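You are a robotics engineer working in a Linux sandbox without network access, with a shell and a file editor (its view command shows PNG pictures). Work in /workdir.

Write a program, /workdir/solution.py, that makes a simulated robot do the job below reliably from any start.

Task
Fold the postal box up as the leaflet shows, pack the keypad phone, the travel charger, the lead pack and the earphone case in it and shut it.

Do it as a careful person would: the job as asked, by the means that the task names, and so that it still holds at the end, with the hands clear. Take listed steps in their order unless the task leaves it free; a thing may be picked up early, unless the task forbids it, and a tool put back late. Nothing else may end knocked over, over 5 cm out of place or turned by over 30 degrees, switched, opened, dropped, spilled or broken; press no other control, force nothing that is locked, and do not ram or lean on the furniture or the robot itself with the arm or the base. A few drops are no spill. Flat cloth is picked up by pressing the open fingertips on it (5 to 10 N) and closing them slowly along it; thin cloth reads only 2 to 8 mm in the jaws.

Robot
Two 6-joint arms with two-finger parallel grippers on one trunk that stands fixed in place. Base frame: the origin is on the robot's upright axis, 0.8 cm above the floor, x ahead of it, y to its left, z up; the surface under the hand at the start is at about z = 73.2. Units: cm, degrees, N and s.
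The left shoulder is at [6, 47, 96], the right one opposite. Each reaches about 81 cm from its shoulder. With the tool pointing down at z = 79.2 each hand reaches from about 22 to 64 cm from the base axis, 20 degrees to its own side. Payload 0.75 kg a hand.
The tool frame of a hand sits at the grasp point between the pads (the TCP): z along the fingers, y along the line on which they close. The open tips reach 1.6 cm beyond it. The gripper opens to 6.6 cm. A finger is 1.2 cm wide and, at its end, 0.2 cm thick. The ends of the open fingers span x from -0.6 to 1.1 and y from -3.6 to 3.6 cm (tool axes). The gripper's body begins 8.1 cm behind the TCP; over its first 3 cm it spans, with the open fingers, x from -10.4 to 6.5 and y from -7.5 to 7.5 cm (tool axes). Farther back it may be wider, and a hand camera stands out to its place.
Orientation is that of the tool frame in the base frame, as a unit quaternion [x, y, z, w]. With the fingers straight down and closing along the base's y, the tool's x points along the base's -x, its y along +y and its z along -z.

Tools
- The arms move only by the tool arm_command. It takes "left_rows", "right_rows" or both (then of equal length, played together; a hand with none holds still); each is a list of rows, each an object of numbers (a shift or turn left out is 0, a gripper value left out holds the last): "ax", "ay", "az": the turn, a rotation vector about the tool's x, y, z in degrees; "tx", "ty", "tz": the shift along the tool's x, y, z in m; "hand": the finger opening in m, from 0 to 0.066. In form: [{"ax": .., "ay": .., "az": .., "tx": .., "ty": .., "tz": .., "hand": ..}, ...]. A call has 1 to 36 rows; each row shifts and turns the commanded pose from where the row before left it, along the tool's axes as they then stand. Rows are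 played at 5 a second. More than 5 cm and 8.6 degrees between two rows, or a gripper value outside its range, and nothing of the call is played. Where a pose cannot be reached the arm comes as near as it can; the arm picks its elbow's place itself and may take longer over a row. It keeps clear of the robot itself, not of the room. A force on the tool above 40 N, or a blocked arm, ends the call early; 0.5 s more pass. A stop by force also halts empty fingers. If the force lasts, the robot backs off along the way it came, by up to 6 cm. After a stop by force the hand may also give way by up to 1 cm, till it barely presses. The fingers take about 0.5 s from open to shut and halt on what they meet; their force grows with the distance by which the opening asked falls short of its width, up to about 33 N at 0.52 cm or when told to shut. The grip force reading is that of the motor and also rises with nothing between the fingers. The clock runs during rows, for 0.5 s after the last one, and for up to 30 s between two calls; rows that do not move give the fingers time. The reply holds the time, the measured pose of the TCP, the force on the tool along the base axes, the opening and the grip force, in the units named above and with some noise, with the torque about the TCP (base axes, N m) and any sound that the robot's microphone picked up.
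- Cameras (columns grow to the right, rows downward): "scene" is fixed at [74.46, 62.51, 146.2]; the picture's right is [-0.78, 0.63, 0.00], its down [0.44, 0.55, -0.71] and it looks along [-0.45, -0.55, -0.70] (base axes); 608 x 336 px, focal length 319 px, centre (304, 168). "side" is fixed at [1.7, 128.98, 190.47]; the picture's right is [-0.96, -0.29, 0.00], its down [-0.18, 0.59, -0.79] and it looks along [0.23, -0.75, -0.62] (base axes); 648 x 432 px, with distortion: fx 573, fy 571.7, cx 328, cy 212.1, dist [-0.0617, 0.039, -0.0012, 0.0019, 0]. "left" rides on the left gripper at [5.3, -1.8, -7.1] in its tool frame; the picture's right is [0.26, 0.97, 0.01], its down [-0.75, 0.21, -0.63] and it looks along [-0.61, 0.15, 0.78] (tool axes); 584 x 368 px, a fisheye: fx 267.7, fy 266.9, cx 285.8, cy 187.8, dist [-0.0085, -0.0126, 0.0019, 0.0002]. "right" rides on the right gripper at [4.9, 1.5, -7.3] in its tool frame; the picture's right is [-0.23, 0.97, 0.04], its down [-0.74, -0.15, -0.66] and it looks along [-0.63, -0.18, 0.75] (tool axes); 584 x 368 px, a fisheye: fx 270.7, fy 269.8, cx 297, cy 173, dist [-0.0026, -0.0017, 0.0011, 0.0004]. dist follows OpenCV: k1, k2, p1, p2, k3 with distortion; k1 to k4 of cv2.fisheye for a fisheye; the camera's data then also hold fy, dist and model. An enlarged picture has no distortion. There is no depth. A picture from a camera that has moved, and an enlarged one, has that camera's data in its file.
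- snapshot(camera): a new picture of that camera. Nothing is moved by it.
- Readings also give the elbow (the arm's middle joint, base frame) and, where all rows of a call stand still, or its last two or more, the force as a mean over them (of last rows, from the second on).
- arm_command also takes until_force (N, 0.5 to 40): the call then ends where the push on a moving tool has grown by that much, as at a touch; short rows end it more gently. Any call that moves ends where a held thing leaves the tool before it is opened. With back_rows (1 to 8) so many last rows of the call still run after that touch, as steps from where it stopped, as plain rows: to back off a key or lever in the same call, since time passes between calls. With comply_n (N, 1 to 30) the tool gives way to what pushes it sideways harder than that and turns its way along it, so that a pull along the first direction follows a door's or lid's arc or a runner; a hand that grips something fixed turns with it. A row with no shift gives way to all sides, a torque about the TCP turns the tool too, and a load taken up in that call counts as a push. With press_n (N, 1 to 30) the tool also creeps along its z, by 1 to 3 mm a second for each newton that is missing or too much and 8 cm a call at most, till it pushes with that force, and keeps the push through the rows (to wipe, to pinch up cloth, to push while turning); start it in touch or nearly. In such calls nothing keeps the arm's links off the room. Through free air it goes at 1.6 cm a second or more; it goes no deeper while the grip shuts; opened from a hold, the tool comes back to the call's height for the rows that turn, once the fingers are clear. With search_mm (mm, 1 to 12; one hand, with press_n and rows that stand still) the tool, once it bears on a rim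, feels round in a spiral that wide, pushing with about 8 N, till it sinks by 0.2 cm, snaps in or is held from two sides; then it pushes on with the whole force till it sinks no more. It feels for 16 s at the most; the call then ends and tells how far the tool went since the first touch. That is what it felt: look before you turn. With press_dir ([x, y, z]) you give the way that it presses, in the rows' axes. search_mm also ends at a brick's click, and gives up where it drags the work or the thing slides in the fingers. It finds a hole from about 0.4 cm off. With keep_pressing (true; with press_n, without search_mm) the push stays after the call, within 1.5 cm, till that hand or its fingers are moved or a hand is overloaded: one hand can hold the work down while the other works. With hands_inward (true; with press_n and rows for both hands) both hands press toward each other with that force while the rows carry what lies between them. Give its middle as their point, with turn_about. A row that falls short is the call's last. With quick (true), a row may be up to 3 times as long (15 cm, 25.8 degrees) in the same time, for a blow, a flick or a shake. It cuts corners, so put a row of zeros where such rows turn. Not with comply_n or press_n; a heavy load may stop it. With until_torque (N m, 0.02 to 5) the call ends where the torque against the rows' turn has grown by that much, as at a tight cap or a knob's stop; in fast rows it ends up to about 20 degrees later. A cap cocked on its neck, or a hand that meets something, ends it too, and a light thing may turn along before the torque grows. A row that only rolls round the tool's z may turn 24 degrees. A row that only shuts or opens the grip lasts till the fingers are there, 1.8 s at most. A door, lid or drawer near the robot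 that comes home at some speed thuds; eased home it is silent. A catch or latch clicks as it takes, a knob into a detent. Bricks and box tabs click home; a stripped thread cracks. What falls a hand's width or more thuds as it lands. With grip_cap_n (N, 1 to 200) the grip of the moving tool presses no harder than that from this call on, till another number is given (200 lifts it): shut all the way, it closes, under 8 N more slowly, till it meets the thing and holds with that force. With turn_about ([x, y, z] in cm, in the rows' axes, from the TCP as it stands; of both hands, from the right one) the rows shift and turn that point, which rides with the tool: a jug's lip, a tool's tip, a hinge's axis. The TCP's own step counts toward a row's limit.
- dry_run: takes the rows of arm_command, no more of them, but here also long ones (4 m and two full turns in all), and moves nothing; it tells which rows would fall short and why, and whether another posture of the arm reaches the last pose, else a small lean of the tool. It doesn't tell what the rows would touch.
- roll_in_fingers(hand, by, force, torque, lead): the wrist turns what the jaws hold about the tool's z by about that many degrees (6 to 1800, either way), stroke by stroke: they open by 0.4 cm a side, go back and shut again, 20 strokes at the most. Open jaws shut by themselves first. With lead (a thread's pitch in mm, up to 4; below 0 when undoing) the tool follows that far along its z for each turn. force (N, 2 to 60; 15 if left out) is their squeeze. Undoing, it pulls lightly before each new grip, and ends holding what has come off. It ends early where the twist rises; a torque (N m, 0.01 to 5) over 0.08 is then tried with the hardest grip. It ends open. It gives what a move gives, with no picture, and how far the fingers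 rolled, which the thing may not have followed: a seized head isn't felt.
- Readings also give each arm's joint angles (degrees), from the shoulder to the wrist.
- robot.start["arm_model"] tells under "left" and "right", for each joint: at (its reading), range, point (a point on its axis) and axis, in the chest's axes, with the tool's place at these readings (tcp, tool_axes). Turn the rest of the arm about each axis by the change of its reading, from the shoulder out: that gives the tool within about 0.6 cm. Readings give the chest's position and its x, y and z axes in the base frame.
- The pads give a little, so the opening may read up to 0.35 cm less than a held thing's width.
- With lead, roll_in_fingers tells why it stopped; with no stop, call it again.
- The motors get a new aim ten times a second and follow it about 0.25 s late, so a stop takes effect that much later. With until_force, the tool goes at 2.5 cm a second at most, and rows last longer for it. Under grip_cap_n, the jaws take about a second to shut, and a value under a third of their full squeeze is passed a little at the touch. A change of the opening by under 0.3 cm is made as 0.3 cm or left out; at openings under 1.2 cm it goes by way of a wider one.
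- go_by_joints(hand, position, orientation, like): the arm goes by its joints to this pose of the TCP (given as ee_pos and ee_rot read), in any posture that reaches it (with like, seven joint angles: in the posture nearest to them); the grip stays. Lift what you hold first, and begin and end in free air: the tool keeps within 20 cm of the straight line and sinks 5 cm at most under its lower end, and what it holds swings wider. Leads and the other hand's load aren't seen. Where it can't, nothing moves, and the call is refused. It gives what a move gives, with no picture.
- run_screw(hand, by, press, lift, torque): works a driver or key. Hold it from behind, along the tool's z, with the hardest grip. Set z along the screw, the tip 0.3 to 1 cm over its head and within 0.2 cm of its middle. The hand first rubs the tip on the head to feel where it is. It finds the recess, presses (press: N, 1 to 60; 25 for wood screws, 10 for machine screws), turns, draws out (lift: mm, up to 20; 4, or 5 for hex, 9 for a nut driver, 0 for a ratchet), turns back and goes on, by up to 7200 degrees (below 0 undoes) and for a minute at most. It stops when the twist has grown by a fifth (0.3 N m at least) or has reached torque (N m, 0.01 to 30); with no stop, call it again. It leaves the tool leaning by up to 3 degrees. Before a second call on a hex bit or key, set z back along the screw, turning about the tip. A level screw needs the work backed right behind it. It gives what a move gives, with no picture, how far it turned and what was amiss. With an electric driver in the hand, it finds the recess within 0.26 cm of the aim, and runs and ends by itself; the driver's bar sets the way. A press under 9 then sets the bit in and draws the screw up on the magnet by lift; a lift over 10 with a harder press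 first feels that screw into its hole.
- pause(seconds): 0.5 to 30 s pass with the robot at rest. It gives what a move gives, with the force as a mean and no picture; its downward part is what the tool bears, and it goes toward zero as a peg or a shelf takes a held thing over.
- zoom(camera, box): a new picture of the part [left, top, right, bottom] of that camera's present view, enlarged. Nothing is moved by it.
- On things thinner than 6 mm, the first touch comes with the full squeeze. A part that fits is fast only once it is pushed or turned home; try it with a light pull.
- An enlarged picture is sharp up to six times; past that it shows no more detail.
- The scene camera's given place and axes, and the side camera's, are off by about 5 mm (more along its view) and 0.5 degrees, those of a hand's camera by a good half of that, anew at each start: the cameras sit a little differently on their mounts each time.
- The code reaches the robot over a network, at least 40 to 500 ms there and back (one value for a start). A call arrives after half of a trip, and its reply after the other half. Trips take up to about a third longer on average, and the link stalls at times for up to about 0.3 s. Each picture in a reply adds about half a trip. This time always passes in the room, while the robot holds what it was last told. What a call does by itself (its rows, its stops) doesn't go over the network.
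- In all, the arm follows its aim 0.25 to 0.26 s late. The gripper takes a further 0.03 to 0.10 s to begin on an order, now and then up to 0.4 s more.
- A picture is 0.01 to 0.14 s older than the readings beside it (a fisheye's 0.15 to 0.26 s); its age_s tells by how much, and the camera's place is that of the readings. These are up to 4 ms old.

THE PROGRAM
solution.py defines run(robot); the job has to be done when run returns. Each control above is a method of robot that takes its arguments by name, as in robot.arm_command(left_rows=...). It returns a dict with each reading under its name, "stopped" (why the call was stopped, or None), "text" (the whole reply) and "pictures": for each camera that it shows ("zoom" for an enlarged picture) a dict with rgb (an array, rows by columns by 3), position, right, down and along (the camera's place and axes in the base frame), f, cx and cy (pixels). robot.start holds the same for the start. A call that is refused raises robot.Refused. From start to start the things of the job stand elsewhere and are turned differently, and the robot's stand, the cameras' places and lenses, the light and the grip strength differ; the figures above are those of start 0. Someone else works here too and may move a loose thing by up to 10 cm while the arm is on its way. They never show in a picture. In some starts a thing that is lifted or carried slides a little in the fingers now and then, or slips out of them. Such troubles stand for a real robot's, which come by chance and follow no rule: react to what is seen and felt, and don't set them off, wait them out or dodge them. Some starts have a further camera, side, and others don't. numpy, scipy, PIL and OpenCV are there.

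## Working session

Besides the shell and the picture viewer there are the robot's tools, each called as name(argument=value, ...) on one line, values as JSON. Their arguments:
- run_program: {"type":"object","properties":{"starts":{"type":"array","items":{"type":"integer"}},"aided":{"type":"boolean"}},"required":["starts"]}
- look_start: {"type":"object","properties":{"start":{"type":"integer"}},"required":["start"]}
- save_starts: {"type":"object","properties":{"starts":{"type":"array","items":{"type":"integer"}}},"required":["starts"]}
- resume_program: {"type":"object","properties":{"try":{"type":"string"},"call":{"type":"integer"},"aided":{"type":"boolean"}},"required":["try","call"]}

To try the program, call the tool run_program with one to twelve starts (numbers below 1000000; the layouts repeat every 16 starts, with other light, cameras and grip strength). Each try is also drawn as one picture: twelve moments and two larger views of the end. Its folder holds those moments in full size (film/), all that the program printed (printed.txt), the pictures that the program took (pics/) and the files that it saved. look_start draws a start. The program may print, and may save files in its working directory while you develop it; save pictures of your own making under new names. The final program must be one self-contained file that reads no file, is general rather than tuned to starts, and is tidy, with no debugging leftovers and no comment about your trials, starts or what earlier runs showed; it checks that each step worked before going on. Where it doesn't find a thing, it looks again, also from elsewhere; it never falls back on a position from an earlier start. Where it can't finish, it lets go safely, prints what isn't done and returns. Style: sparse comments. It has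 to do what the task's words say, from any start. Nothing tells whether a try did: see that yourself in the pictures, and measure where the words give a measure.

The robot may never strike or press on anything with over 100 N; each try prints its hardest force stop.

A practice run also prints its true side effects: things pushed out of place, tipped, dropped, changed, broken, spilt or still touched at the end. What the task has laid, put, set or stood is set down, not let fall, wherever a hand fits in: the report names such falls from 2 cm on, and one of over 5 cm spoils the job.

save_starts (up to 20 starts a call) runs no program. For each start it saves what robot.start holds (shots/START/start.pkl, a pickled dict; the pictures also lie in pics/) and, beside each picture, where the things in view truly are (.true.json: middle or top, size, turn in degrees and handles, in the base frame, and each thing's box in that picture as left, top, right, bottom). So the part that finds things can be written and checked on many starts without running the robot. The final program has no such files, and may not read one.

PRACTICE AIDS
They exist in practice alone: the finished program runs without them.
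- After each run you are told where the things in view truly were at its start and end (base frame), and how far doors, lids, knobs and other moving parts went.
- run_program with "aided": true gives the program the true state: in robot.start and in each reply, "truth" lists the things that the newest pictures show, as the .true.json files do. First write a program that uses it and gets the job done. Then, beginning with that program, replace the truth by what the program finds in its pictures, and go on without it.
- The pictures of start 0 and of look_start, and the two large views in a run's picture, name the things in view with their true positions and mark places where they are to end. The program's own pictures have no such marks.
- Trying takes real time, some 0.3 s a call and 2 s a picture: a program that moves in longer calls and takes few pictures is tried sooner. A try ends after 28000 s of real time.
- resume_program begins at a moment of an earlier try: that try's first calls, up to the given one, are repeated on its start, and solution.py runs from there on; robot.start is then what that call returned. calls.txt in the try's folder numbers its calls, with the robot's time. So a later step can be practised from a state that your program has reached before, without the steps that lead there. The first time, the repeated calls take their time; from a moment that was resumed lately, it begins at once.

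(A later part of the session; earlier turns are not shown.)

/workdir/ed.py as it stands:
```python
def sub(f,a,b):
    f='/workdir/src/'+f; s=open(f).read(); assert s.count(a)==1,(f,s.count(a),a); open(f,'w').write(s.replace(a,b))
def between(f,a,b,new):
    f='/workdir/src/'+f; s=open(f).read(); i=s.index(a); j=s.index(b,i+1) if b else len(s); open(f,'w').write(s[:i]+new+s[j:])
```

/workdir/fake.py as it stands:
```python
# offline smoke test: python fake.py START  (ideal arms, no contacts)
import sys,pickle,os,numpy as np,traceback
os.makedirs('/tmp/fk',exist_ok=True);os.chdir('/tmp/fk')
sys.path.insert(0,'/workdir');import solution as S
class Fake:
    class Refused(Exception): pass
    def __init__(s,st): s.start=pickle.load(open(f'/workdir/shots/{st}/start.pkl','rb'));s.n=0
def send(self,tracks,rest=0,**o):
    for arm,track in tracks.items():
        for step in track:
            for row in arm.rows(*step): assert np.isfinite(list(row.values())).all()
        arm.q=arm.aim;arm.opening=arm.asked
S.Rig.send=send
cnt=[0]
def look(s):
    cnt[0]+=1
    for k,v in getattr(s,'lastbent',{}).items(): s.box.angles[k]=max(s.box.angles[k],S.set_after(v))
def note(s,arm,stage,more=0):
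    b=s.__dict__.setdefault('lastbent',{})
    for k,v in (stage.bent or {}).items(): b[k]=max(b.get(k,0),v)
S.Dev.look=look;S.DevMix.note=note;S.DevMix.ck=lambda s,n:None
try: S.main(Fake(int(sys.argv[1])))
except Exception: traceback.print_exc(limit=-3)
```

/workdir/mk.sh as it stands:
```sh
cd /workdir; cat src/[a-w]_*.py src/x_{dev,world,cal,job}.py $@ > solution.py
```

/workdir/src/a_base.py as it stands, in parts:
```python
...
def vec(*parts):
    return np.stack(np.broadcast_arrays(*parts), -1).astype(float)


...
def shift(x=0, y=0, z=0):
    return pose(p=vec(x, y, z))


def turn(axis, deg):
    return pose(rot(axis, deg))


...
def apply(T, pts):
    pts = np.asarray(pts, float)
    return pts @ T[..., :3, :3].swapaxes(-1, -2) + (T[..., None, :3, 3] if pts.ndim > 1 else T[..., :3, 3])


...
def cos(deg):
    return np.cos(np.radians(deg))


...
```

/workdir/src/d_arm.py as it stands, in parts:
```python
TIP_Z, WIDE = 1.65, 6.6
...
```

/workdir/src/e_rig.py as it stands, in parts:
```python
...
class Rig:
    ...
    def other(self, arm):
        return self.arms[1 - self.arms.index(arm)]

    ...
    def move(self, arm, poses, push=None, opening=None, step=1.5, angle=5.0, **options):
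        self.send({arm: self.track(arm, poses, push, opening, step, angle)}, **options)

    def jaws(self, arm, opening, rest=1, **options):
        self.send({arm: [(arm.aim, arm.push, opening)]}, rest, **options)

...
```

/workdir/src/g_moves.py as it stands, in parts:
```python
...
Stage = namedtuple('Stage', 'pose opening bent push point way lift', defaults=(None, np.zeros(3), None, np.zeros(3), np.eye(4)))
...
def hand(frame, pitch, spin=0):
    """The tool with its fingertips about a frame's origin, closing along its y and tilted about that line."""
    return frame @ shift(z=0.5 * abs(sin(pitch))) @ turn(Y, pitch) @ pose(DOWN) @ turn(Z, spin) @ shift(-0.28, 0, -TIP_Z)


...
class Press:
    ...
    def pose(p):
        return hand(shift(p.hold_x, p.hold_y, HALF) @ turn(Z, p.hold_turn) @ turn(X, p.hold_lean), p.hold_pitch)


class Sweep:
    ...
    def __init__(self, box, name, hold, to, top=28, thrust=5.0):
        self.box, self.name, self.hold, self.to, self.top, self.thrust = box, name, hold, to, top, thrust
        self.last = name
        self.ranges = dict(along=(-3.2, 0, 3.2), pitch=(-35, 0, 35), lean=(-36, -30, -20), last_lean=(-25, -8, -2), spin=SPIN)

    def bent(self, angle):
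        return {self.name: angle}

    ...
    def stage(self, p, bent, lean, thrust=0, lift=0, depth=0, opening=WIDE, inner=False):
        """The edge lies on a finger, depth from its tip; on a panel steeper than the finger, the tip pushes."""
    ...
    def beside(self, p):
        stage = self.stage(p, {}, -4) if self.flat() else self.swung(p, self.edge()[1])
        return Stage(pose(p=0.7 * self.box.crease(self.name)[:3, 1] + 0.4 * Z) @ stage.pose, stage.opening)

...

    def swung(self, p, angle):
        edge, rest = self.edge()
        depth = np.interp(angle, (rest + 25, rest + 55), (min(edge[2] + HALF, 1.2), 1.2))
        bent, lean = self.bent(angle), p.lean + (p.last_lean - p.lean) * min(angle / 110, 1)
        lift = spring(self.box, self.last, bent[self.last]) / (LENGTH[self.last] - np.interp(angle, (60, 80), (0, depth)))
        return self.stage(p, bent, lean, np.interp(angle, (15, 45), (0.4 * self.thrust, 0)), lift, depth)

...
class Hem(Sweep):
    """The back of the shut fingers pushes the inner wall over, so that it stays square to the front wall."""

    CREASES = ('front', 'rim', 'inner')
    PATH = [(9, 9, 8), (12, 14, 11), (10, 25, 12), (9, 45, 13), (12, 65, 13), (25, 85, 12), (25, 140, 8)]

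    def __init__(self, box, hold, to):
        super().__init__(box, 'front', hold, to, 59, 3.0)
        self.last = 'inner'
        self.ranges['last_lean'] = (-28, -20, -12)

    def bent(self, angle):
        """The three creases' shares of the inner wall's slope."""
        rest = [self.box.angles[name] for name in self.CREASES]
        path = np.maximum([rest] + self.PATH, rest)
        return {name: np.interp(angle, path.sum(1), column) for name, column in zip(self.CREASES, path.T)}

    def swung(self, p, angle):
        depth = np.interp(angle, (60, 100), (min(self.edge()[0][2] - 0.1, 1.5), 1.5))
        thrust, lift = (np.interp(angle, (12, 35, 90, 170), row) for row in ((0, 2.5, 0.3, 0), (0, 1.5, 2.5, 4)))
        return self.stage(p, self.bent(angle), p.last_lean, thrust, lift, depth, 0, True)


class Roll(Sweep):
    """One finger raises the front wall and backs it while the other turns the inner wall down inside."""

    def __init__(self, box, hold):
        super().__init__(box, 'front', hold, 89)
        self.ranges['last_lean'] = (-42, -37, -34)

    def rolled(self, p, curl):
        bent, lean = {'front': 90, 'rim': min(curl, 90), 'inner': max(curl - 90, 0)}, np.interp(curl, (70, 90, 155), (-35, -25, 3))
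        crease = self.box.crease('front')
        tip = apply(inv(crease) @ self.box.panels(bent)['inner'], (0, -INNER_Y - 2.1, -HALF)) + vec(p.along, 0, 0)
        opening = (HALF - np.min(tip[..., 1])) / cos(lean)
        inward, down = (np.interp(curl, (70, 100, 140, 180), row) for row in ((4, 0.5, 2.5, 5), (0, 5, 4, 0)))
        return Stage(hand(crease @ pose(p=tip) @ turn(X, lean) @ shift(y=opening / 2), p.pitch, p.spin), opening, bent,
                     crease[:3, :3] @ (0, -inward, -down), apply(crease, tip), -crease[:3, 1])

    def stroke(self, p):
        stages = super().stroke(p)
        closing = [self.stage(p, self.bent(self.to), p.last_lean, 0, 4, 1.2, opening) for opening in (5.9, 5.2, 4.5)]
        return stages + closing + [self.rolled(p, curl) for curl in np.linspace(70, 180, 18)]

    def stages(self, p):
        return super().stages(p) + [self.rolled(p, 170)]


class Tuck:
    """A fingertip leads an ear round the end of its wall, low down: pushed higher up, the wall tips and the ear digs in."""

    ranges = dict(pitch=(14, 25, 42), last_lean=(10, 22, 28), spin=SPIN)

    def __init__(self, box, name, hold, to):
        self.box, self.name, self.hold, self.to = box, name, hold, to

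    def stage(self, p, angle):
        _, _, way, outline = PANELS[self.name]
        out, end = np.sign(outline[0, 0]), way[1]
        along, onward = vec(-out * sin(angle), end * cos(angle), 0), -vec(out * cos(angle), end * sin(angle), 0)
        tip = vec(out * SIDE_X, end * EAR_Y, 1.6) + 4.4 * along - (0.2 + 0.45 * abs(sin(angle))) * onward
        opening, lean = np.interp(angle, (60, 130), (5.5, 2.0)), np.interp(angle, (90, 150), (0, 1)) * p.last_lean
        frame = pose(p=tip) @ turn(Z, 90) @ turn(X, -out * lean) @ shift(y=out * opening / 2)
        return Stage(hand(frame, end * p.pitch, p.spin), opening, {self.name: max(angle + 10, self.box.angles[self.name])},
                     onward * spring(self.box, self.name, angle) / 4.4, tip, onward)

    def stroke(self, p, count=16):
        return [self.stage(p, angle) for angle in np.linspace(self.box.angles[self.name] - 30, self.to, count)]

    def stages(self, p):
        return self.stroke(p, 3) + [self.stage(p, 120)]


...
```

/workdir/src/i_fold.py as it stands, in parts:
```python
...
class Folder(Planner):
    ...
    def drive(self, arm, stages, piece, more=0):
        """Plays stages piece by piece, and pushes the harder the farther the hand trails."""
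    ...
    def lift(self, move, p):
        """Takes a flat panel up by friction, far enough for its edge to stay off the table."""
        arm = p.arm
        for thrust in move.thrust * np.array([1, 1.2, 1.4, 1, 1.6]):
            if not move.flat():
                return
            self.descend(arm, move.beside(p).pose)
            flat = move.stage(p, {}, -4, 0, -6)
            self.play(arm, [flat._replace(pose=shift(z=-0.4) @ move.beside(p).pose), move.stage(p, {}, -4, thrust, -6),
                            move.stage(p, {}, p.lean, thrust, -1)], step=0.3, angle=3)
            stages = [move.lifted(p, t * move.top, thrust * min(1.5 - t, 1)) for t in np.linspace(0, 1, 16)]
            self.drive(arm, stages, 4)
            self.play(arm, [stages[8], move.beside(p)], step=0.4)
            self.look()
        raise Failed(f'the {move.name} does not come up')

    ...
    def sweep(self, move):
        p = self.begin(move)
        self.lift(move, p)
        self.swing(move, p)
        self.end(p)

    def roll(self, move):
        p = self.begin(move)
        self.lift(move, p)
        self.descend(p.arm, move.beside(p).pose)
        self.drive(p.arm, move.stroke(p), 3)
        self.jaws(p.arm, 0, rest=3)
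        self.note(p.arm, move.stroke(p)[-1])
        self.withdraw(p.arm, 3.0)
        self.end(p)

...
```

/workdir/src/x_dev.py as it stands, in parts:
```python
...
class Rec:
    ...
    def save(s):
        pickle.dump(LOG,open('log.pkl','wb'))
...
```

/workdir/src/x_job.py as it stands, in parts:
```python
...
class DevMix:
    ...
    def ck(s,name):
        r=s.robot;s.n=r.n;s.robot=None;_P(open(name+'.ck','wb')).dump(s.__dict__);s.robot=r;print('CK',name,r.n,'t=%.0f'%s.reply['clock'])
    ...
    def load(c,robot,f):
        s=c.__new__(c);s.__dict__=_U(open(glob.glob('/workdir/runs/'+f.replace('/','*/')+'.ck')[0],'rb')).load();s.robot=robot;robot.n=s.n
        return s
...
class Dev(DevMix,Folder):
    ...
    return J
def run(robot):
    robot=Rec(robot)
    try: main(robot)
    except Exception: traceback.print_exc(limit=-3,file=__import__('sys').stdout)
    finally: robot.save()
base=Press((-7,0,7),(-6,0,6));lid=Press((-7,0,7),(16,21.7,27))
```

resume_program(try="040_start6", call=250, aided=true)

```text
start 6: the program ran to its end; ended at 596 s after 99 calls; force stops 0; side effects: post box is still touched; picture: runs/043_start6/film.png
truly, at the start (base frame, cm): postal box middle [42.6, 4.8, 75.0], turned -170.0 degrees; keypad phone middle [28.9, 32.0, 75.7], turned 128.0 degrees; postal box inside top [42.6, 4.6, 75.1], turned -170.0 degrees; travel charger middle [50.0, 32.9, 75.8], turned 174.0 degrees; lead pack middle [46.4, -41.3, 75.8], turned -123.0 degrees; earphone case middle [38.7, -36.0, 75.8], turned -59.0 degrees; postal box right front ear middle [27.2, 13.6, 75.0], turned to -0.0 degrees (shut 90.0, open 0.0); postal box right lid wing middle [33.9, -19.1, 75.0], turned to 0.0 degrees (shut 90.0, open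 0.0); postal box right side middle [29.1, 2.5, 75.0], turned to 0.0 degrees (shut 90.0, open 0.0); postal box right back ear middle [31.0, -8.4, 75.0], turned to 0.0 degrees (shut 90.0, open 0.0); postal box front wall middle [40.7, 15.7, 75.0], turned to -0.0 degrees (shut 90.0, open 0.0); postal box wall top middle [40.2, 18.5, 75.0], turned to -0.0 degrees (shut 90.0, open 0.0); postal box lid middle [46.2, -16.6, 75.0], turned to 0.0 degrees (shut 90.0, open 0.0); postal box inner wall middle [39.7, 21.2, 75.0], turned to -0.0 degrees (shut 90.0, open 0.0); postal box back wall middle [44.4, -6.2, 75.0], turned to -0.0 degrees (shut 90.0, open 0.0); postal box lid flap middle [48.0, -26.6, 75.0], turned to 0.0 degrees (shut 90.0, open 0.0)
truly, at the end (base frame, cm): postal box middle [39.5, -2.7, 75.0], turned -168.0 degrees; keypad phone middle [28.9, 32.0, 75.7], turned 128.0 degrees; postal box inside top [39.5, -2.8, 75.1], turned -168.0 degrees; travel charger middle [50.0, 32.9, 75.8], turned 174.0 degrees; lead pack middle [46.4, -41.3, 75.8], turned -123.0 degrees; earphone case middle [35.4, -39.1, 75.8], turned -61.0 degrees; postal box front wall middle [37.1, 8.2, 75.0], turned to -0.0 degrees (shut 90.0, open 0.0); postal box wall top middle [36.5, 10.9, 75.1], turned to 23.4 degrees (shut 90.0, open 0.0); postal box inner wall middle [35.9, 13.4, 76.2], turned to -0.5 degrees (shut 90.0, open 0.0); postal box left front ear middle [45.7, 7.7, 77.5], turned to 81.9 degrees (shut 90.0, open 0.0); postal box right back ear middle [33.2, -12.8, 77.4], turned to 84.6 degrees (shut 90.0, open 0.0); postal box right side middle [28.6, -5.1, 77.4], turned to 91.3 degrees (shut 90.0, open 0.0); postal box back wall middle [41.9, -13.5, 75.0], turned to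 0.0 degrees (shut 90.0, open 0.0); postal box right front ear middle [29.7, 3.8, 77.4], turned to 88.6 degrees (shut 90.0, open 0.0); postal box left back ear middle [49.6, -9.2, 77.5], turned to 83.9 degrees (shut 90.0, open 0.0); postal box left side middle [50.4, -0.2, 77.4], turned to 89.2 degrees (shut 90.0, open 0.0)
truly, parts that move: postal box right front ear turns from 90 (shut) to 0 (open) degrees: -0 at the start, -0 to 88.7 on the way, 88.6 at the end; postal box right lid wing turns from 90 (shut) to 0 (open) degrees: 0 at the start, 0 to 0 on the way, 0 at the end; postal box right side turns from 90 (shut) to 0 (open) degrees: 0 at the start, 0 to 91.4 on the way, 91.3 at the end; postal box right back ear turns from 90 (shut) to 0 (open) degrees: 0 at the start, 0 to 84.7 on the way, 84.6 at the end; postal box front wall turns from 90 (shut) to 0 (open) degrees: -0 at the start, -0 to 12.5 on the way, -0 at the end; postal box wall top turns from 90 (shut) to 0 (open) degrees: -0 at the start, -0 to 130.4 on the way, 23.4 at the end; postal box lid turns from 90 (shut) to 0 (open) degrees: 0 at the start, 0 to 0 on the way, -0 at the end; postal box inner wall turns from 90 (shut) to 0 (open) degrees: -0 at the start, -1.3 to 14.3 on the way, -0.5 at the end
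89 89 82 e [0.9 1.  0.2] w 6.58 m0.0  
    6/-0 | 91 89 89 82 e [0.8 1.2 0.5] w 6.58 m0.0  
    13/-0 | 91 89 89 82 e [0.9 1.4 0.4] w 6.58 m-1.8  
    21/-0 | 91 89 89 82 e [ 1.1  0.9 -0.2] w 6.58 m-3.8  
    28/-0 | 91 89 89 82 e [ 1.1  0.5 -0.4] w 6.58 m-4.0  
     | 91 89 89 82 e [0.3 0.4 0.1] w 6.54 m0.0  
  look [  39.6   -2.7 -167.4] rim=23 front ear-=82 back ear+=85 side+=91 front ear+=89 back ear-=84 side-=89
     | 91 89 89 82 e [0.8 1.4 0.8] w 6.58 m0.0  
    6/-0 | 91 89 89 82 e [0.6 1.7 1.2] w 6.58 m0.0  
    13/-0 | 91 89 89 82 e [0.7 1.5 0.8] w 6.58 m-4.0  
    21/-0 | 91 89 89 82 e [0.9 1.2 0.4] w 6.58 m-4.0  
    28/-0 | 91 89 89 82 e [0.7 0.8 0.3] w 6.58 m-4.0  
     | 91 89 89 82 e [-0.5 -0.1  0.3] w 6.58 m0.0  
  look [  39.6   -2.7 -167.5] rim=24 front ear-=82 back ear+=85 side+=91 front ear+=89 back ear-=84 side-=89
     | 91 89 89 82 e [1.8 1.9 0.8] w 6.58 m0.0  
    6/-0 | 91 89 89 82 e [1.5 2.1 1.4] w 6.58 m0.0  
    13/-0 | 91 89 89 82 e [1.6 2.  1. ] w 6.58 m-4.0  
    21/-0 | 91 89 89 82 e [1.7 1.5 0.5] w 6.58 m-4.0  
    28/-0 | 91 89 89 82 e [1.4 1.1 0.3] w 6.58 m-4.0  
     | 91 89 89 82 e [0.1 0.1 0.3] w 6.58 m0.0  
  look [  39.5   -2.7 -167.6] rim=24 front ear-=82 back ear+=85 side+=91 front ear+=89 back ear-=84 side-=89
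     | 91 89 89 82 e [0.9 1.3 0.6] w 6.58 m0.0  
    6/-0 | 91 89 89 82 e [0.6 1.5 1.1] w 6.58 m0.0  
    13/-0 | 91 89 89 82 e [0.7 1.3 0.8] w 6.58 m-4.0  
    21/-0 | 91 89 89 82 e [0.9 1.  0.4] w 6.58 m-4.0  
    28/-0 | 91 89 89 82 e [0.8 0.7 0.3] w 6.58 m-4.0  
     | 91 89 89 82 e [-0.1  0.1  0.3] w 6.58 m0.0  
  look [  39.5   -2.7 -167.6] rim=23 front ear-=82 back ear+=85 side+=91 front ear+=89 back ear-=84 side-=89
     | 91 89 89 82 e [1.6 2.  1.1] w 6.58 m0.0  
    6/-0 | 91 89 89 82 e [1.4 2.2 1.5] w 6.58 m0.0  
    13/-0 | 91 89 89 82 e [1.5 1.9 1. ] w 6.58 m-4.0  
    21/-0 | 91 89 89 82 e [1.6 1.5 0.7] w 6.58 m-4.0  
    28/-0 | 91 89 89 82 e [1.2 1.  0.6] w 6.58 m-4.0  
     | 91 89 89 82 e [-0.1 -0.2  0.5] w 6.58 m0.0  
  look [  39.5   -2.7 -167.5] rim=23 front ear-=82 back ear+=85 side+=91 front ear+=89 back ear-=84 side-=89
Traceback (most recent call last):
  File "solution.py", line 1076, in main
    J.roll(Roll(J.box,base));J.ck('d')
    ~~~~~~^^^^^^^^^^^^^^^^^^
  File "solution.py", line 957, in roll
    self.lift(move, p)
    ~~~~~~~~~^^^^^^^^^
  File "solution.py", line 923, in lift
    raise Failed(f'the {move.name} does not come up')
<run_path>.Failed: the front does not come up
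```

```bash
cd /workdir; head -12 runs/043*/printed.txt | cut -c1-170
```

```text
 plan Hem front along=0.2 pitch=4.7 lean=-30.3 last_lean=-21.4 spin=0.0 hx=1.6 hy=1.1 hturn=15.5 hlean=-2.3 hpitch=1.3 fault=0.0 score=0.0 left
  look [  39.6   -2.5 -167.2] side+=91 back ear+=85 front ear+=89 front ear-=82 back ear-=84 side-=89
  look [  39.6   -2.6 -167.3] rim=16 side+=91 back ear+=85 front ear-=82 front ear+=89 back ear-=84 side-=89
  look [  39.6   -2.6 -167.3] inner=2 side+=91 back ear+=85 rim=68 front ear+=89 back ear-=84 side-=89 front ear-=82
CK c 286 t=503
 plan Roll front along=2.0 pitch=0.2 lean=-26.7 last_lean=-36.7 spin=0.0 hx=3.0 hy=2.9 hturn=1.2 hlean=-12.2 hpitch=3.5 fault=0.5 score=0.6 left
  look [  39.6   -2.6 -167.1] inner=2 back ear+=85 side+=91 rim=68 front ear-=82 front ear+=89 back ear-=84 side-=89
     | 91 89 89 82 e [0.9 1.  0.2] w 6.58 m0.0  
    6/-0 | 91 89 89 82 e [0.8 1.2 0.5] w 6.58 m0.0  
    13/-0 | 91 89 89 82 e [0.9 1.4 0.4] w 6.58 m-1.8  
    21/-0 | 91 89 89 82 e [ 1.1  0.9 -0.2] w 6.58 m-3.8  
    28/-0 | 91 89 89 82 e [ 1.1  0.5 -0.4] w 6.58 m-4.0  
```

```bash
cd /workdir && python - <<'EOF'
from ed import *
sub('g_moves.py','(12, 65, 13), (25, 85, 12), (25, 140, 8)]','(8, 85, 12), (8, 150, 8)]')
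sub('g_moves.py','''        self.last = name
''','''        self.last, self.first_lean = name, -4
''')
sub('g_moves.py','self.stage(p, {}, -4) if','self.stage(p, {}, self.first_lean) if')
sub('g_moves.py','''        self.ranges['last_lean'] = (-42, -37, -34)
''','''        self.first_lean = -26
        self.ranges.update(lean=(-40, -34, -28), last_lean=(-42, -37, -34))
''')
sub('i_fold.py','move.stage(p, {}, -4, 0, -6)','move.stage(p, {}, move.first_lean, 0, -6)')
sub('i_fold.py','move.stage(p, {}, -4, thrust, -6)','move.stage(p, {}, move.first_lean, thrust, -6)')
EOF
cat > /tmp/m.py <<'EOF'
def main(robot):
    J=Dev.load(robot,'040/b');J.focus=((0,-12,3),13);J.watch=('side+','side-','front ear+','front ear-');J.verbose=0
    J.sweep(Hem(J.box,base,160));J.ck('c');J.verbose=1
    J.roll(Roll(J.box,base));J.ck('d')
EOF
bash mk.sh /tmp/m.py; python fake.py 6
```

```text
 plan Hem front along=0.3 pitch=8.1 lean=-30.6 last_lean=-20.1 spin=0.0 hx=0.5 hy=0.4 hturn=20.1 hlean=-2.3 hpitch=1.6 fault=0.0 score=0.0 left
 plan Roll front along=-0.3 pitch=14.0 lean=-34.7 last_lean=-36.9 spin=0.0 hx=3.5 hy=3.6 hturn=82.4 hlean=9.8 hpitch=10.8 fault=0.0 score=0.1 left
```

resume_program(try="040_start6", call=250, aided=true)

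```text
start 6: the program ran to its end; ended at 587 s after 99 calls; force stops 0; side effects: post box is still touched; picture: runs/044_start6/film.png
truly, at the start (base frame, cm): postal box middle [42.6, 4.8, 75.0], turned -170.0 degrees; keypad phone middle [28.9, 32.0, 75.7], turned 128.0 degrees; postal box inside top [42.6, 4.6, 75.1], turned -170.0 degrees; travel charger middle [50.0, 32.9, 75.8], turned 174.0 degrees; lead pack middle [46.4, -41.3, 75.8], turned -123.0 degrees; earphone case middle [38.7, -36.0, 75.8], turned -59.0 degrees; postal box right front ear middle [27.2, 13.6, 75.0], turned to -0.0 degrees (shut 90.0, open 0.0); postal box right lid wing middle [33.9, -19.1, 75.0], turned to 0.0 degrees (shut 90.0, open 0.0); postal box right side middle [29.1, 2.5, 75.0], turned to 0.0 degrees (shut 90.0, open 0.0); postal box right back ear middle [31.0, -8.4, 75.0], turned to 0.0 degrees (shut 90.0, open 0.0); postal box front wall middle [40.7, 15.7, 75.0], turned to -0.0 degrees (shut 90.0, open 0.0); postal box wall top middle [40.2, 18.5, 75.0], turned to -0.0 degrees (shut 90.0, open 0.0); postal box lid middle [46.2, -16.6, 75.0], turned to 0.0 degrees (shut 90.0, open 0.0); postal box inner wall middle [39.7, 21.2, 75.0], turned to -0.0 degrees (shut 90.0, open 0.0); postal box back wall middle [44.4, -6.2, 75.0], turned to -0.0 degrees (shut 90.0, open 0.0); postal box lid flap middle [48.0, -26.6, 75.0], turned to 0.0 degrees (shut 90.0, open 0.0)
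truly, at the end (base frame, cm): postal box middle [39.3, -2.8, 75.0], turned -167.0 degrees; keypad phone middle [28.9, 32.0, 75.7], turned 128.0 degrees; postal box inside top [39.3, -3.0, 75.1], turned -167.0 degrees; travel charger middle [50.0, 32.9, 75.8], turned 174.0 degrees; lead pack middle [46.4, -41.3, 75.8], turned -123.0 degrees; earphone case middle [35.3, -39.1, 75.8], turned -61.0 degrees; postal box front wall middle [36.9, 8.1, 75.0], turned to -0.0 degrees (shut 90.0, open 0.0); postal box wall top middle [36.3, 10.8, 75.0], turned to 9.7 degrees (shut 90.0, open 0.0); postal box inner wall middle [35.7, 13.4, 75.4], turned to -1.5 degrees (shut 90.0, open 0.0); postal box back wall middle [41.7, -13.7, 75.0], turned to 0.0 degrees (shut 90.0, open 0.0); postal box left back ear middle [49.4, -9.3, 77.5], turned to 83.9 degrees (shut 90.0, open 0.0); postal box left front ear middle [45.5, 7.5, 77.5], turned to 81.8 degrees (shut 90.0, open 0.0); postal box right front ear middle [29.5, 3.6, 77.4], turned to 88.6 degrees (shut 90.0, open 0.0); postal box right back ear middle [33.0, -13.0, 77.4], turned to 84.6 degrees (shut 90.0, open 0.0); postal box left side middle [50.2, -0.3, 77.4], turned to 89.2 degrees (shut 90.0, open 0.0); postal box right side middle [28.5, -5.2, 77.4], turned to 91.3 degrees (shut 90.0, open 0.0)
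truly, parts that move: postal box right front ear turns from 90 (shut) to 0 (open) degrees: -0 at the start, -0 to 88.7 on the way, 88.6 at the end; postal box right lid wing turns from 90 (shut) to 0 (open) degrees: 0 at the start, 0 to 0 on the way, 0 at the end; postal box right side turns from 90 (shut) to 0 (open) degrees: 0 at the start, 0 to 91.4 on the way, 91.3 at the end; postal box right back ear turns from 90 (shut) to 0 (open) degrees: 0 at the start, 0 to 84.7 on the way, 84.6 at the end; postal box front wall turns from 90 (shut) to 0 (open) degrees: -0 at the start, -0 to 13.6 on the way, -0 at the end; postal box wall top turns from 90 (shut) to 0 (open) degrees: -0 at the start, -0 to 32.8 on the way, 9.7 at the end; postal box lid turns from 90 (shut) to 0 (open) degrees: 0 at the start, 0 to 0 on the way, -0 at the end; postal box inner wall turns from 90 (shut) to 0 (open) degrees: -0 at the start, -1.6 to 14.5 on the way, -1.5 at the end
 6/-0 | 91 89 89 82 e [0.5 1.4 0.9] w 6.58 m0.0  
    13/-0 | 91 89 89 82 e [0.6 1.1 0.4] w 6.58 m-3.2  
    21/-0 | 91 89 89 82 e [0.7 0.9 0.1] w 6.58 m-4.0  
    28/-0 | 91 89 89 82 e [ 0.7  0.6 -0.1] w 6.58 m-4.0  
     | 91 89 89 82 e [-0.  -0.1 -0. ] w 6.58 m0.0  
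  look [  39.5   -2.8 -167.1] rim=10 inner=-2 back ear-=84 front ear-=82 front ear+=89 back ear+=85 side-=89 side+=91
     | 91 89 89 82 e [1.1 1.3 0.6] w 6.58 m0.0  
    6/-0 | 91 89 89 82 e [0.9 1.7 1. ] w 6.58 m0.0  
    13/-0 | 91 89 89 82 e [1.  1.5 0.6] w 6.58 m-3.8  
    21/-0 | 91 89 89 82 e [1.1 1.2 0.3] w 6.58 m-4.0  
    28/-0 | 91 89 89 82 e [1.1 0.9 0.1] w 6.58 m-4.0  
     | 91 89 89 82 e [-0.1  0.2  0.2] w 6.58 m0.0  
  look [  39.4   -2.8 -167.3] rim=10 inner=-2 back ear-=84 front ear-=82 front ear+=89 back ear+=85 side-=89 side+=91
     | 91 89 89 82 e [1.4 1.6 0.7] w 6.58 m0.0  
    6/-0 | 91 89 89 82 e [1.2 1.8 1.1] w 6.58 m0.0  
    13/-0 | 91 89 89 82 e [1.3 1.6 0.7] w 6.58 m-4.0  
    21/-0 | 91 89 89 82 e [1.4 1.3 0.5] w 6.58 m-4.0  
    28/-0 | 91 89 89 82 e [1.2 0.9 0.2] w 6.58 m-4.0  
     | 91 89 89 82 e [0.1 0.3 0.3] w 6.58 m0.0  
  look [  39.4   -2.8 -167.1] rim=10 inner=-2 back ear-=84 front ear-=82 front ear+=89 back ear+=85 side-=89 side+=91
     | 91 89 89 82 e [0.7 1.  0.4] w 6.58 m0.0  
    6/-0 | 91 89 89 82 e [0.6 1.3 0.8] w 6.58 m0.0  
    13/-0 | 91 89 89 82 e [0.8 1.2 0.5] w 6.58 m-3.0  
    21/-0 | 91 89 89 82 e [0.9 0.9 0.1] w 6.58 m-4.0  
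    28/-0 | 91 89 89 82 e [0.8 0.6 0.1] w 6.58 m-4.0  
     | 91 89 89 82 e [-0.   0.1  0.1] w 6.58 m0.0  
  look [  39.3   -2.8 -167.4] rim=10 inner=-2 back ear-=84 front ear-=82 front ear+=89 back ear+=85 side-=89 side+=91
     | 91 89 89 82 e [1.5 1.7 0.7] w 6.58 m0.0  
    6/-0 | 91 89 89 82 e [1.3 1.9 1.2] w 6.58 m0.0  
    13/-0 | 91 89 89 82 e [1.4 1.7 0.7] w 6.58 m-4.0  
    21/-0 | 91 89 89 82 e [1.5 1.3 0.5] w 6.58 m-4.0  
    28/-0 | 91 89 89 82 e [1.3 0.8 0.2] w 6.58 m-4.0  
     | 91 89 89 82 e [0.1 0.  0.3] w 6.58 m0.0  
  look [  39.3   -2.8 -167.4] rim=10 inner=-2 back ear-=84 front ear-=82 front ear+=89 back ear+=85 side-=89 side+=91
Traceback (most recent call last):
  File "solution.py", line 1077, in main
    J.roll(Roll(J.box,base));J.ck('d')
    ~~~~~~^^^^^^^^^^^^^^^^^^
  File "solution.py", line 958, in roll
    self.lift(move, p)
    ~~~~~~~~~^^^^^^^^^
  File "solution.py", line 924, in lift
    raise Failed(f'the {move.name} does not come up')
<run_path>.Failed: the front does not come up
```

```bash
cd /workdir && head -6 runs/044*/printed.txt | cut -c1-130; cat > /tmp/q.py <<'EOF'
import pickle,glob,sys,numpy as np
L=pickle.load(open(glob.glob(f'/workdir/runs/{sys.argv[1]}*/log.pkl')[0],'rb'))
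for i,(n,kw,r) in list(enumerate(L))[int(sys.argv[2]):int(sys.argv[3])]:
    if 'left_force' in r:
        A={t['name'][11:]:t['now'] for t in r.get('truth',[]) if 'now' in t}
        print(i,[k[0]+str(len(v)) for k,v in kw.items() if 'rows' in k],r['left_ee_pos'],r['left_force'],[A.get(k) for k in ('front wall','wall top','inner wall')])
EOF
python /tmp/q.py 044 14 28
```

```text
 plan Hem front along=0.3 pitch=8.1 lean=-30.6 last_lean=-20.1 spin=0.0 hx=0.5 hy=0.4 hturn=20.1 hlean=-2.3 hpitch=1.6 fault=0.0 s
  look [  39.6   -2.5 -167.2] side+=91 back ear+=85 front ear+=89 side-=89 front ear-=82 back ear-=84
  look [  39.6   -2.6 -167.3] rim=13 side+=91 front ear-=82 back ear+=85 front ear+=89 side-=89 back ear-=84
  look [  39.6   -2.6 -167.1] inner=1 side+=91 back ear+=85 rim=15 front ear+=89 side-=89 back ear-=84 front ear-=82
CK c 289 t=505
 plan Roll front along=1.3 pitch=0.8 lean=-28.0 last_lean=-34.4 spin=0.0 hx=-3.0 hy=5.6 hturn=-47.2 hlean=-23.1 hpitch=-3.5 fault=
14 ['l4', 'r4'] [36.27, 14.08, 78.75] [1.5, 7.5, -7.1] [4.3, 3.1, 2.6]
15 ['l4', 'r4'] [36.43, 13.62, 80.64] [-1.2, 7.8, -6.6] [10.2, 8.2, 7.3]
16 ['l4', 'r4'] [36.84, 12.38, 81.7] [-9.1, 15.8, 4.5] [13.6, 13.6, 12.5]
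17 ['l4', 'r4'] [37.31, 10.65, 82.15] [-7.4, 15.1, 5.2] [10.8, 32.8, 14.5]
18 ['l18', 'r18'] [36.74, 13.72, 76.96] [-6.1, 6.8, 3.2] [-0.0, 13.4, -0.9]
20 ['l5'] [37.63, 14.29, 83.45] [1.0, -0.5, -5.9] [-0.0, 13.4, -0.9]
21 ['l4'] [36.26, 19.82, 83.21] [7.0, -5.4, -2.8] [-0.0, 13.4, -0.9]
22 ['l4'] [35.68, 17.78, 77.81] [-4.8, 5.1, 4.0] [-0.0, 13.4, -0.9]
23 ['l1'] [35.84, 17.62, 77.83] [-0.7, 0.6, 0.0] [-0.0, 13.4, -0.9]
24 ['l1'] [35.88, 17.74, 77.78] [4.1, -1.9, -3.2] [-0.0, 13.4, -0.9]
25 ['l3'] [35.87, 17.44, 77.26] [-2.7, 2.0, 3.1] [-0.0, 13.4, -0.9]
26 ['l5', 'r5'] [35.87, 16.5, 77.78] [1.8, 0.9, -5.8] [1.5, 16.0, 1.0]
27 ['l4', 'r4'] [35.81, 14.83, 79.96] [0.2, 1.4, -6.3] [0.7, 15.4, 1.2]
```

```bash
cd /workdir && python - <<'EOF'
from ed import *
sub('g_moves.py','''"""The back of the shut fingers pushes the inner wall over, so that it stays square to the front wall."""''','''"""The inner wall is pushed over while the front wall stays down, so that they stay square to each other."""''')
sub('g_moves.py',"self.ranges['last_lean'] = (-28, -20, -12)","self.upright = 70\n        self.ranges['last_lean'] = (-3, 2, 6)")
between('g_moves.py','''
    def swung(self, p, angle):
        depth = np.interp(angle, (60, 100)''','''

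class Roll(''','')
sub('g_moves.py','self.last, self.first_lean = name, -4','self.last, self.first_lean, self.upright, self.narrow = name, -4, 110, 3.0')
sub('g_moves.py','min(angle / 110, 1)','min(angle / self.upright, 1)')
sub('g_moves.py','(0.4 * self.thrust, 0)), lift, depth)','(0.4 * self.thrust, 0)), lift, depth,\n                          np.interp(angle, (90, 130), (WIDE, self.narrow)))')
sub('g_moves.py','self.first_lean = -26','self.first_lean, self.upright, self.narrow = -26, 85, WIDE')
between('x_job.py','def run(robot):','base=Press','''def run(robot):
    import sys
    robot=Rec(robot);so=sys.stdout;sys.stdout=open('dev.txt','w')
    try: main(robot)
    except Exception: traceback.print_exc(limit=-2,file=so)
    finally: robot.save();sys.stdout.close();sys.stdout=so
''')
EOF
cat > /tmp/m.py <<'EOF'
def main(robot):
    J=Dev.load(robot,'040/b');J.focus=((0,-12,3),13);J.watch=()
    J.sweep(Hem(J.box,base,160));J.ck('c');assert J.box.angles['rim']>65;J.watch=('side+','side-','front ear+','front ear-')
    J.roll(Roll(J.box,base));J.ck('d')
EOF
bash mk.sh /tmp/m.py; python fake.py 6
```

```text
 plan Hem front along=1.0 pitch=15.2 lean=-28.0 last_lean=3.2 spin=0.0 hx=3.2 hy=1.8 hturn=-2.3 hlean=0.3 hpitch=19.7 fault=0.0 score=0.1 left
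 plan Roll front along=0.9 pitch=15.1 lean=-33.0 last_lean=-36.9 spin=0.0 hx=2.3 hy=3.1 hturn=-1.4 hlean=-9.2 hpitch=15.7 fault=0.0 score=0.1 left
```

resume_program(try="040_start6", call=250, aided=true)

```text
start 6: the program ran to its end; ended at 562 s after 81 calls; force stops 0; side effects: none; picture: runs/045_start6/film.png
truly, at the start (base frame, cm): postal box middle [42.6, 4.8, 75.0], turned -170.0 degrees; keypad phone middle [28.9, 32.0, 75.7], turned 128.0 degrees; postal box inside top [42.6, 4.6, 75.1], turned -170.0 degrees; travel charger middle [50.0, 32.9, 75.8], turned 174.0 degrees; lead pack middle [46.4, -41.3, 75.8], turned -123.0 degrees; earphone case middle [38.7, -36.0, 75.8], turned -59.0 degrees; postal box right front ear middle [27.2, 13.6, 75.0], turned to -0.0 degrees (shut 90.0, open 0.0); postal box right lid wing middle [33.9, -19.1, 75.0], turned to 0.0 degrees (shut 90.0, open 0.0); postal box right side middle [29.1, 2.5, 75.0], turned to 0.0 degrees (shut 90.0, open 0.0); postal box right back ear middle [31.0, -8.4, 75.0], turned to 0.0 degrees (shut 90.0, open 0.0); postal box front wall middle [40.7, 15.7, 75.0], turned to -0.0 degrees (shut 90.0, open 0.0); postal box wall top middle [40.2, 18.5, 75.0], turned to -0.0 degrees (shut 90.0, open 0.0); postal box lid middle [46.2, -16.6, 75.0], turned to 0.0 degrees (shut 90.0, open 0.0); postal box inner wall middle [39.7, 21.2, 75.0], turned to -0.0 degrees (shut 90.0, open 0.0); postal box back wall middle [44.4, -6.2, 75.0], turned to -0.0 degrees (shut 90.0, open 0.0); postal box lid flap middle [48.0, -26.6, 75.0], turned to 0.0 degrees (shut 90.0, open 0.0)
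truly, at the end (base frame, cm): postal box middle [39.4, -3.0, 75.0], turned -168.0 degrees; keypad phone middle [28.9, 32.0, 75.7], turned 128.0 degrees; postal box inside top [39.5, -3.2, 75.1], turned -168.0 degrees; travel charger middle [50.0, 32.9, 75.8], turned 174.0 degrees; lead pack middle [46.4, -41.3, 75.8], turned -123.0 degrees; earphone case middle [34.7, -39.4, 75.8], turned -61.0 degrees; postal box inner wall middle [37.6, 6.1, 80.6], turned to 22.6 degrees (shut 90.0, open 0.0); postal box right back ear middle [33.0, -13.1, 77.4], turned to 84.6 degrees (shut 90.0, open 0.0); postal box wall top middle [37.1, 8.3, 79.1], turned to 75.4 degrees (shut 90.0, open 0.0); postal box right side middle [28.6, -5.3, 77.4], turned to 91.2 degrees (shut 90.0, open 0.0); postal box left front ear middle [45.8, 7.0, 77.5], turned to 86.5 degrees (shut 90.0, open 0.0); postal box front wall middle [37.4, 7.0, 76.9], turned to 51.0 degrees (shut 90.0, open 0.0); postal box back wall middle [41.7, -13.9, 75.0], turned to 0.0 degrees (shut 90.0, open 0.0); postal box right front ear middle [29.8, 3.5, 77.4], turned to 88.7 degrees (shut 90.0, open 0.0); postal box left side middle [50.4, -0.8, 77.4], turned to 89.0 degrees (shut 90.0, open 0.0); postal box left back ear middle [49.5, -9.8, 77.5], turned to 83.9 degrees (shut 90.0, open 0.0)
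truly, parts that move: postal box right front ear turns from 90 (shut) to 0 (open) degrees: -0 at the start, -0 to 95.3 on the way, 88.7 at the end; postal box right lid wing turns from 90 (shut) to 0 (open) degrees: 0 at the start, 0 to 0 on the way, 0 at the end; postal box right side turns from 90 (shut) to 0 (open) degrees: 0 at the start, 0 to 91.8 on the way, 91.2 at the end; postal box right back ear turns from 90 (shut) to 0 (open) degrees: 0 at the start, 0 to 84.7 on the way, 84.6 at the end; postal box front wall turns from 90 (shut) to 0 (open) degrees: -0 at the start, -0 to 90.5 on the way, 51 at the end; postal box wall top turns from 90 (shut) to 0 (open) degrees: -0 at the start, -0 to 138.6 on the way, 75.4 at the end; postal box lid turns from 90 (shut) to 0 (open) degrees: 0 at the start, 0 to 0 on the way, -0 at the end; postal box inner wall turns from 90 (shut) to 0 (open) degrees: -0 at the start, -0 to 45 on the way, 22.6 at the end
```

```bash
cd /workdir && tail -n +8 runs/045*/dev.txt | cut -c1-110 | head -60
```

```text
    9/14 37/26 13/14 |  e [-0.  -0.   0.2] w 6.6 m0.1  
     |  e [-0.  -0.1 -0. ] w 6.57 m0.0  
  look [  39.5   -2.6 -167.3] rim=13 front=2 side+=91 back ear+=85 front ear-=82 front ear+=89 back ear-=84 si
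    7/2 13/18 6/3 |  e [-0.3 -0.4  0.1] w 6.6 m0.0  
    10/5 24/28 12/9 |  e [-0.3 -0.4  0.3] w 6.6 m0.2  
    9/8 44/42 13/13 |  e [-0.4 -0.1  0.5] w 6.6 m0.3  
    9/7 65/68 13/13 |  e [-0.3  0.3  0.5] w 6.6 m0.1  
    8/6 85/84 12/12 |  e [-0.3  0.2  0.4] w 5.25 m-0.4  
    8/5 107/101 11/11 |  e [-0.2  0.2  0.5] w 3.51 m-0.6  
    8/3 128/120 9/11 |  e [-0.2  0.3  0.5] w 3.02 m-0.3  
    8/2 144/134 8/10 |  e [-0.2  0.4  0.6] w 3.02 m0.4  
    8/2 144/136 8/10 |  e [-0.2  0.5  0.5] w 3.04 m2.1  
    8/1 144/139 8/10 |  e [-0.2  0.5  0.3] w 3.02 m3.2  
    2/2 77/78 1/2 |  e [-0.1  0.2  0. ] w 6.57 m0.0  
  look [  39.5   -2.7 -167.5] side+=91 back ear+=85 inner=2 front ear-=82 front ear+=89 rim=74 front=3 side-=8
CK c 289 t=505
 plan Roll front along=1.1 pitch=12.9 lean=-34.2 last_lean=-36.9 spin=0.0 hx=4.0 hy=2.5 hturn=12.6 hlean=-5.6 
  look [  39.4   -2.8 -167.5] side+=91 back ear+=85 inner=2 rim=74 front ear-=82 front=2 front ear+=89 back ea
     | 91 89 89 82 e [ 0.8  0.4 -0.2] w 6.6 m0.0  
    6/7 | 91 89 89 82 e [ 0.7  0.4 -0.1] w 6.6 m0.0  
    13/15 | 91 89 89 82 e [ 0.6  0.4 -0.1] w 6.6 m0.1  
    21/24 | 91 89 89 82 e [0.6 0.5 0.1] w 6.6 m-0.0  
    28/27 | 91 88 89 82 e [ 0.6  0.3 -0.2] w 6.6 m-0.6  
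     | 91 88 89 82 e [ 0.2 -0.1  0.1] w 6.56 m0.0  
  look [  39.3   -2.9 -167.8] inner=1 rim=74 front=10 side+=91 back ear+=85 front ear-=82 front ear+=89 back e
    15/12 | 91 88 89 82 e [-0.2 -0.  -0.2] w 6.6 m0.0  
    30/24 | 91 88 89 82 e [-0.3 -0.2 -0.4] w 6.6 m0.4  
    45/48 | 91 86 89 84 e [-0.3  0.2  0.3] w 6.6 m1.2  
    59/62 | 91 85 89 86 e [-0.2  0.2  0.4] w 6.6 m0.6  
    74/76 | 91 85 89 88 e [-0.3  0.3  0.4] w 6.6 m-0.2  
    89/90 | 91 86 90 96 e [-0.3  0.3  0.4] w 6.6 m-1.0  
    89/88 | 91 86 90 93 e [-0.2  0.3  0.4] w 4.5 m-1.8  
    90/82 83/86 0/2 | 91 88 89 89 e [-0.2 -0.1 -0. ] w 3.31 m-2.5  
    90/80 90/96 12/6 | 91 90 89 89 e [-0.3 -0.2  0.1] w 3.07 m-2.3  
    90/81 90/92 32/14 | 91 90 91 91 e [-0.3 -0.1  0.6] w 2.95 m-1.9  
    90/84 90/89 51/26 | 92 91 95 94 e [-0.3  0.3  0.8] w 2.74 m-1.7  
    90/85 90/83 71/43 | 92 91 94 89 e [-0.3  0.5  0.9] w 2.52 m-2.1  
    90/90 90/99 90/44 | 91 91 91 90 e [-0.3  0.7  1.1] w 1.4 m-2.8  
    90/90 90/99 90/44 | 91 91 90 90 e [-0.3  0.7  1.1] w 1.39 m0.0  
  look [  39.4   -3.  -168.4] inner=23 back ear+=85 rim=75 side+=91 front ear-=86 front=51 front ear+=89 side-
CK d 331 t=562
```

```bash
cd /workdir && python - <<'EOF'
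from ed import *
between('g_moves.py','    def rolled(self, p, curl):','class Tuck:','''    def rolled(self, p, t):
        inside, height, lean, rim, inner, inward, down = (np.interp(t, range(len(self.PATH)), row) for row in zip(*self.PATH))
        crease, tip, opening = self.box.crease('front'), vec(p.along, -inside, height), (inside + 0.2) / cos(lean)
        return Stage(hand(crease @ pose(p=tip) @ turn(X, lean) @ shift(y=opening / 2), p.pitch, p.spin), opening,
                     {'front': 90, 'rim': rim, 'inner': inner}, crease[:3, :3] @ (0, -inward, -down), apply(crease, tip),
                     -Z if t <= 3 else -crease[:3, 1])

    def stroke(self, p):
        return super().stroke(p) + [self.stage(p, self.bent(self.to), p.last_lean, 0, 4, 1.2, opening) for opening in (5.9, 5.2, 4.5)]

    def stages(self, p):
        return super().stages(p) + [self.rolled(p, 3)]


''')
sub('g_moves.py','''turns the inner wall down inside."""
''','''turns the inner wall down inside."""

    # The inner fingertip's distance from the wall and its height, the lean, two creases, the push inward and down.
    PATH = [(3.1, 6.1, -35, 70, 0, 3, 0), (3.1, 5.0, -24, 88, 3, 1, 3), (3.1, 3.8, -8, 92, 25, 0, 6),
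            (3.1, 1.9, 8, 92, 55, 0, 6), (0.84, 2.0, 8, 90, 90, 2, 2)]
''')
sub('i_fold.py','''        self.drive(p.arm, move.stroke(p), 3)
        self.jaws(p.arm, 0, rest=3)
        self.note(p.arm, move.stroke(p)[-1])
''','''        self.drive(p.arm, move.stroke(p), 5)
        self.drive(p.arm, [move.rolled(p, t) for t in np.linspace(0, 3, 9)], 3)
        self.drive(p.arm, [move.rolled(p, t) for t in np.linspace(3, 4, 6)], 2)
        self.jaws(p.arm, 0, rest=3)
        self.note(p.arm, move.rolled(p, 4))
''')
EOF
cat > /tmp/m.py <<'EOF'
def main(robot):
    J=Dev.load(robot,'045/c');J.watch=('side+','side-','front ear+','front ear-')
    J.roll(Roll(J.box,base));J.ck('d')
EOF
bash mk.sh /tmp/m.py; python fake.py 6
```

```text
 plan Roll front along=1.2 pitch=11.9 lean=-35.1 last_lean=-39.2 spin=0.0 hx=2.3 hy=4.6 hturn=87.2 hlean=6.8 hpitch=12.6 fault=0.0 score=0.2 left
```

resume_program(try="045_start6", call=289, aided=true)

```text
start 6: the program ran to its end; ended at 559 s after 31 calls; force stops 0; side effects: post box is still touched; post box front is still touched; post box inner is still touched; picture: runs/046_start6/film.png
truly, at the start (base frame, cm): postal box middle [42.6, 4.8, 75.0], turned -170.0 degrees; keypad phone middle [28.9, 32.0, 75.7], turned 128.0 degrees; postal box inside top [42.6, 4.6, 75.1], turned -170.0 degrees; travel charger middle [50.0, 32.9, 75.8], turned 174.0 degrees; lead pack middle [46.4, -41.3, 75.8], turned -123.0 degrees; earphone case middle [38.7, -36.0, 75.8], turned -59.0 degrees; postal box right front ear middle [27.2, 13.6, 75.0], turned to -0.0 degrees (shut 90.0, open 0.0); postal box right lid wing middle [33.9, -19.1, 75.0], turned to 0.0 degrees (shut 90.0, open 0.0); postal box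 right side middle [29.1, 2.5, 75.0], turned to 0.0 degrees (shut 90.0, open 0.0); postal box right back ear middle [31.0, -8.4, 75.0], turned to 0.0 degrees (shut 90.0, open 0.0); postal box front wall middle [40.7, 15.7, 75.0], turned to -0.0 degrees (shut 90.0, open 0.0); postal box wall top middle [40.2, 18.5, 75.0], turned to -0.0 degrees (shut 90.0, open 0.0); postal box lid middle [46.2, -16.6, 75.0], turned to 0.0 degrees (shut 90.0, open 0.0); postal box inner wall middle [39.7, 21.2, 75.0], turned to -0.0 degrees (shut 90.0, open 0.0); postal box back wall middle [44.4, -6.2, 75.0], turned to -0.0 degrees (shut 90.0, open 0.0); postal box lid flap middle [48.0, -26.6, 75.0], turned to 0.0 degrees (shut 90.0, open 0.0)
truly, at the end (base frame, cm): postal box middle [39.4, -3.0, 75.0], turned -168.0 degrees; keypad phone middle [28.9, 32.0, 75.7], turned 128.0 degrees; postal box inside top [39.4, -3.2, 75.1], turned -168.0 degrees; travel charger middle [50.0, 32.9, 75.8], turned 174.0 degrees; lead pack middle [46.4, -41.3, 75.8], turned -123.0 degrees; earphone case middle [34.9, -39.3, 75.8], turned -61.0 degrees; postal box inner wall middle [38.0, 3.7, 77.7], turned to 53.6 degrees (shut 90.0, open 0.0); postal box wall top middle [37.7, 5.2, 79.8], turned to 98.1 degrees (shut 90.0, open 0.0); postal box front wall middle [37.6, 5.5, 77.4], turned to 88.8 degrees (shut 90.0, open 0.0); postal box left front ear middle [45.7, 6.8, 77.4], turned to 89.6 degrees (shut 90.0, open 0.0); postal box right back ear middle [33.0, -13.2, 77.4], turned to 84.6 degrees (shut 90.0, open 0.0); postal box back wall middle [41.7, -13.9, 75.0], turned to 0.0 degrees (shut 90.0, open 0.0); postal box right side middle [28.5, -5.3, 77.4], turned to 91.1 degrees (shut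 90.0, open 0.0); postal box right front ear middle [29.7, 3.4, 77.4], turned to 89.6 degrees (shut 90.0, open 0.0); postal box left back ear middle [49.4, -9.7, 77.4], turned to 83.9 degrees (shut 90.0, open 0.0); postal box left side middle [50.3, -0.7, 77.4], turned to 90.3 degrees (shut 90.0, open 0.0)
truly, parts that move: postal box right front ear turns from 90 (shut) to 0 (open) degrees: -0 at the start, -0 to 97.6 on the way, 89.6 at the end; postal box right lid wing turns from 90 (shut) to 0 (open) degrees: 0 at the start, 0 to 0 on the way, 0 at the end; postal box right side turns from 90 (shut) to 0 (open) degrees: 0 at the start, 0 to 91.4 on the way, 91.1 at the end; postal box right back ear turns from 90 (shut) to 0 (open) degrees: 0 at the start, 0 to 84.7 on the way, 84.6 at the end; postal box front wall turns from 90 (shut) to 0 (open) degrees: -0 at the start, -0 to 90.8 on the way, 88.8 at the end; postal box wall top turns from 90 (shut) to 0 (open) degrees: -0 at the start, -0 to 138.6 on the way, 98.1 at the end; postal box lid turns from 90 (shut) to 0 (open) degrees: 0 at the start, 0 to 0 on the way, -0 at the end; postal box inner wall turns from 90 (shut) to 0 (open) degrees: -0 at the start, -0 to 53.6 on the way, 53.6 at the end
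Traceback (most recent call last):
  File "solution.py", line 885, in play
    self.send(tracks, rest)
    ~~~~~~~~~^^^^^^^^^^^^^^
  File "solution.py", line 499, in send
    raise Failed('a move ended early: ' + trouble)
<run_path>.Failed: a move ended early: stopped in row 2 (left hand): the held thing left the tool; the commanded pose is now the measured one
```

```bash
cd /workdir && tail -n 14 runs/046*/dev.txt | cut -c1-150
```

```text
    6/7 | 91 89 89 82 e [ 0.6  0.3 -0.1] w 6.6 m0.0  
    13/15 | 91 89 89 82 e [ 0.5  0.4 -0. ] w 6.6 m0.1  
    21/24 | 91 89 89 82 e [0.5 0.4 0.1] w 6.6 m-0.2  
    28/27 | 91 89 89 82 e [ 0.6  0.3 -0.2] w 6.6 m-0.8  
     | 91 89 89 82 e [ 0.1 -0.1  0.2] w 6.56 m0.0  
  look [  39.4   -2.9 -167.7] inner=1 rim=74 front=10 back ear+=85 front ear-=82 side+=91 front ear+=89 back ear-=84 side-=89
    25/19 | 91 89 89 82 e [-0.2 -0.1 -0.5] w 6.6 m0.0  
    50/50 | 91 86 89 84 e [-0.3  0.2  0. ] w 6.6 m1.1  
    74/80 | 91 85 89 88 e [-0.2  0.5  0.4] w 6.6 m0.7  
    89/91 | 91 86 98 98 e [-0.1  0.5  0.3] w 5.27 m-0.6  
    89/89 | 91 86 90 94 e [-0.1  0.4  0.2] w 4.48 m-1.7  
    90/85 84/87 2/2 | 91 88 89 89 e [-0.1  0.1 -0.1] w 3.72 m0.0  
    90/84 92/94 22/14 | 91 90 90 90 e [-0.2  0.   0.3] w 3.38 m-0.2  
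    90/88 92/98 55/49 | 91 90 90 90 e [-0.4  0.1 -0.3] w 3.25 m0.8  
```

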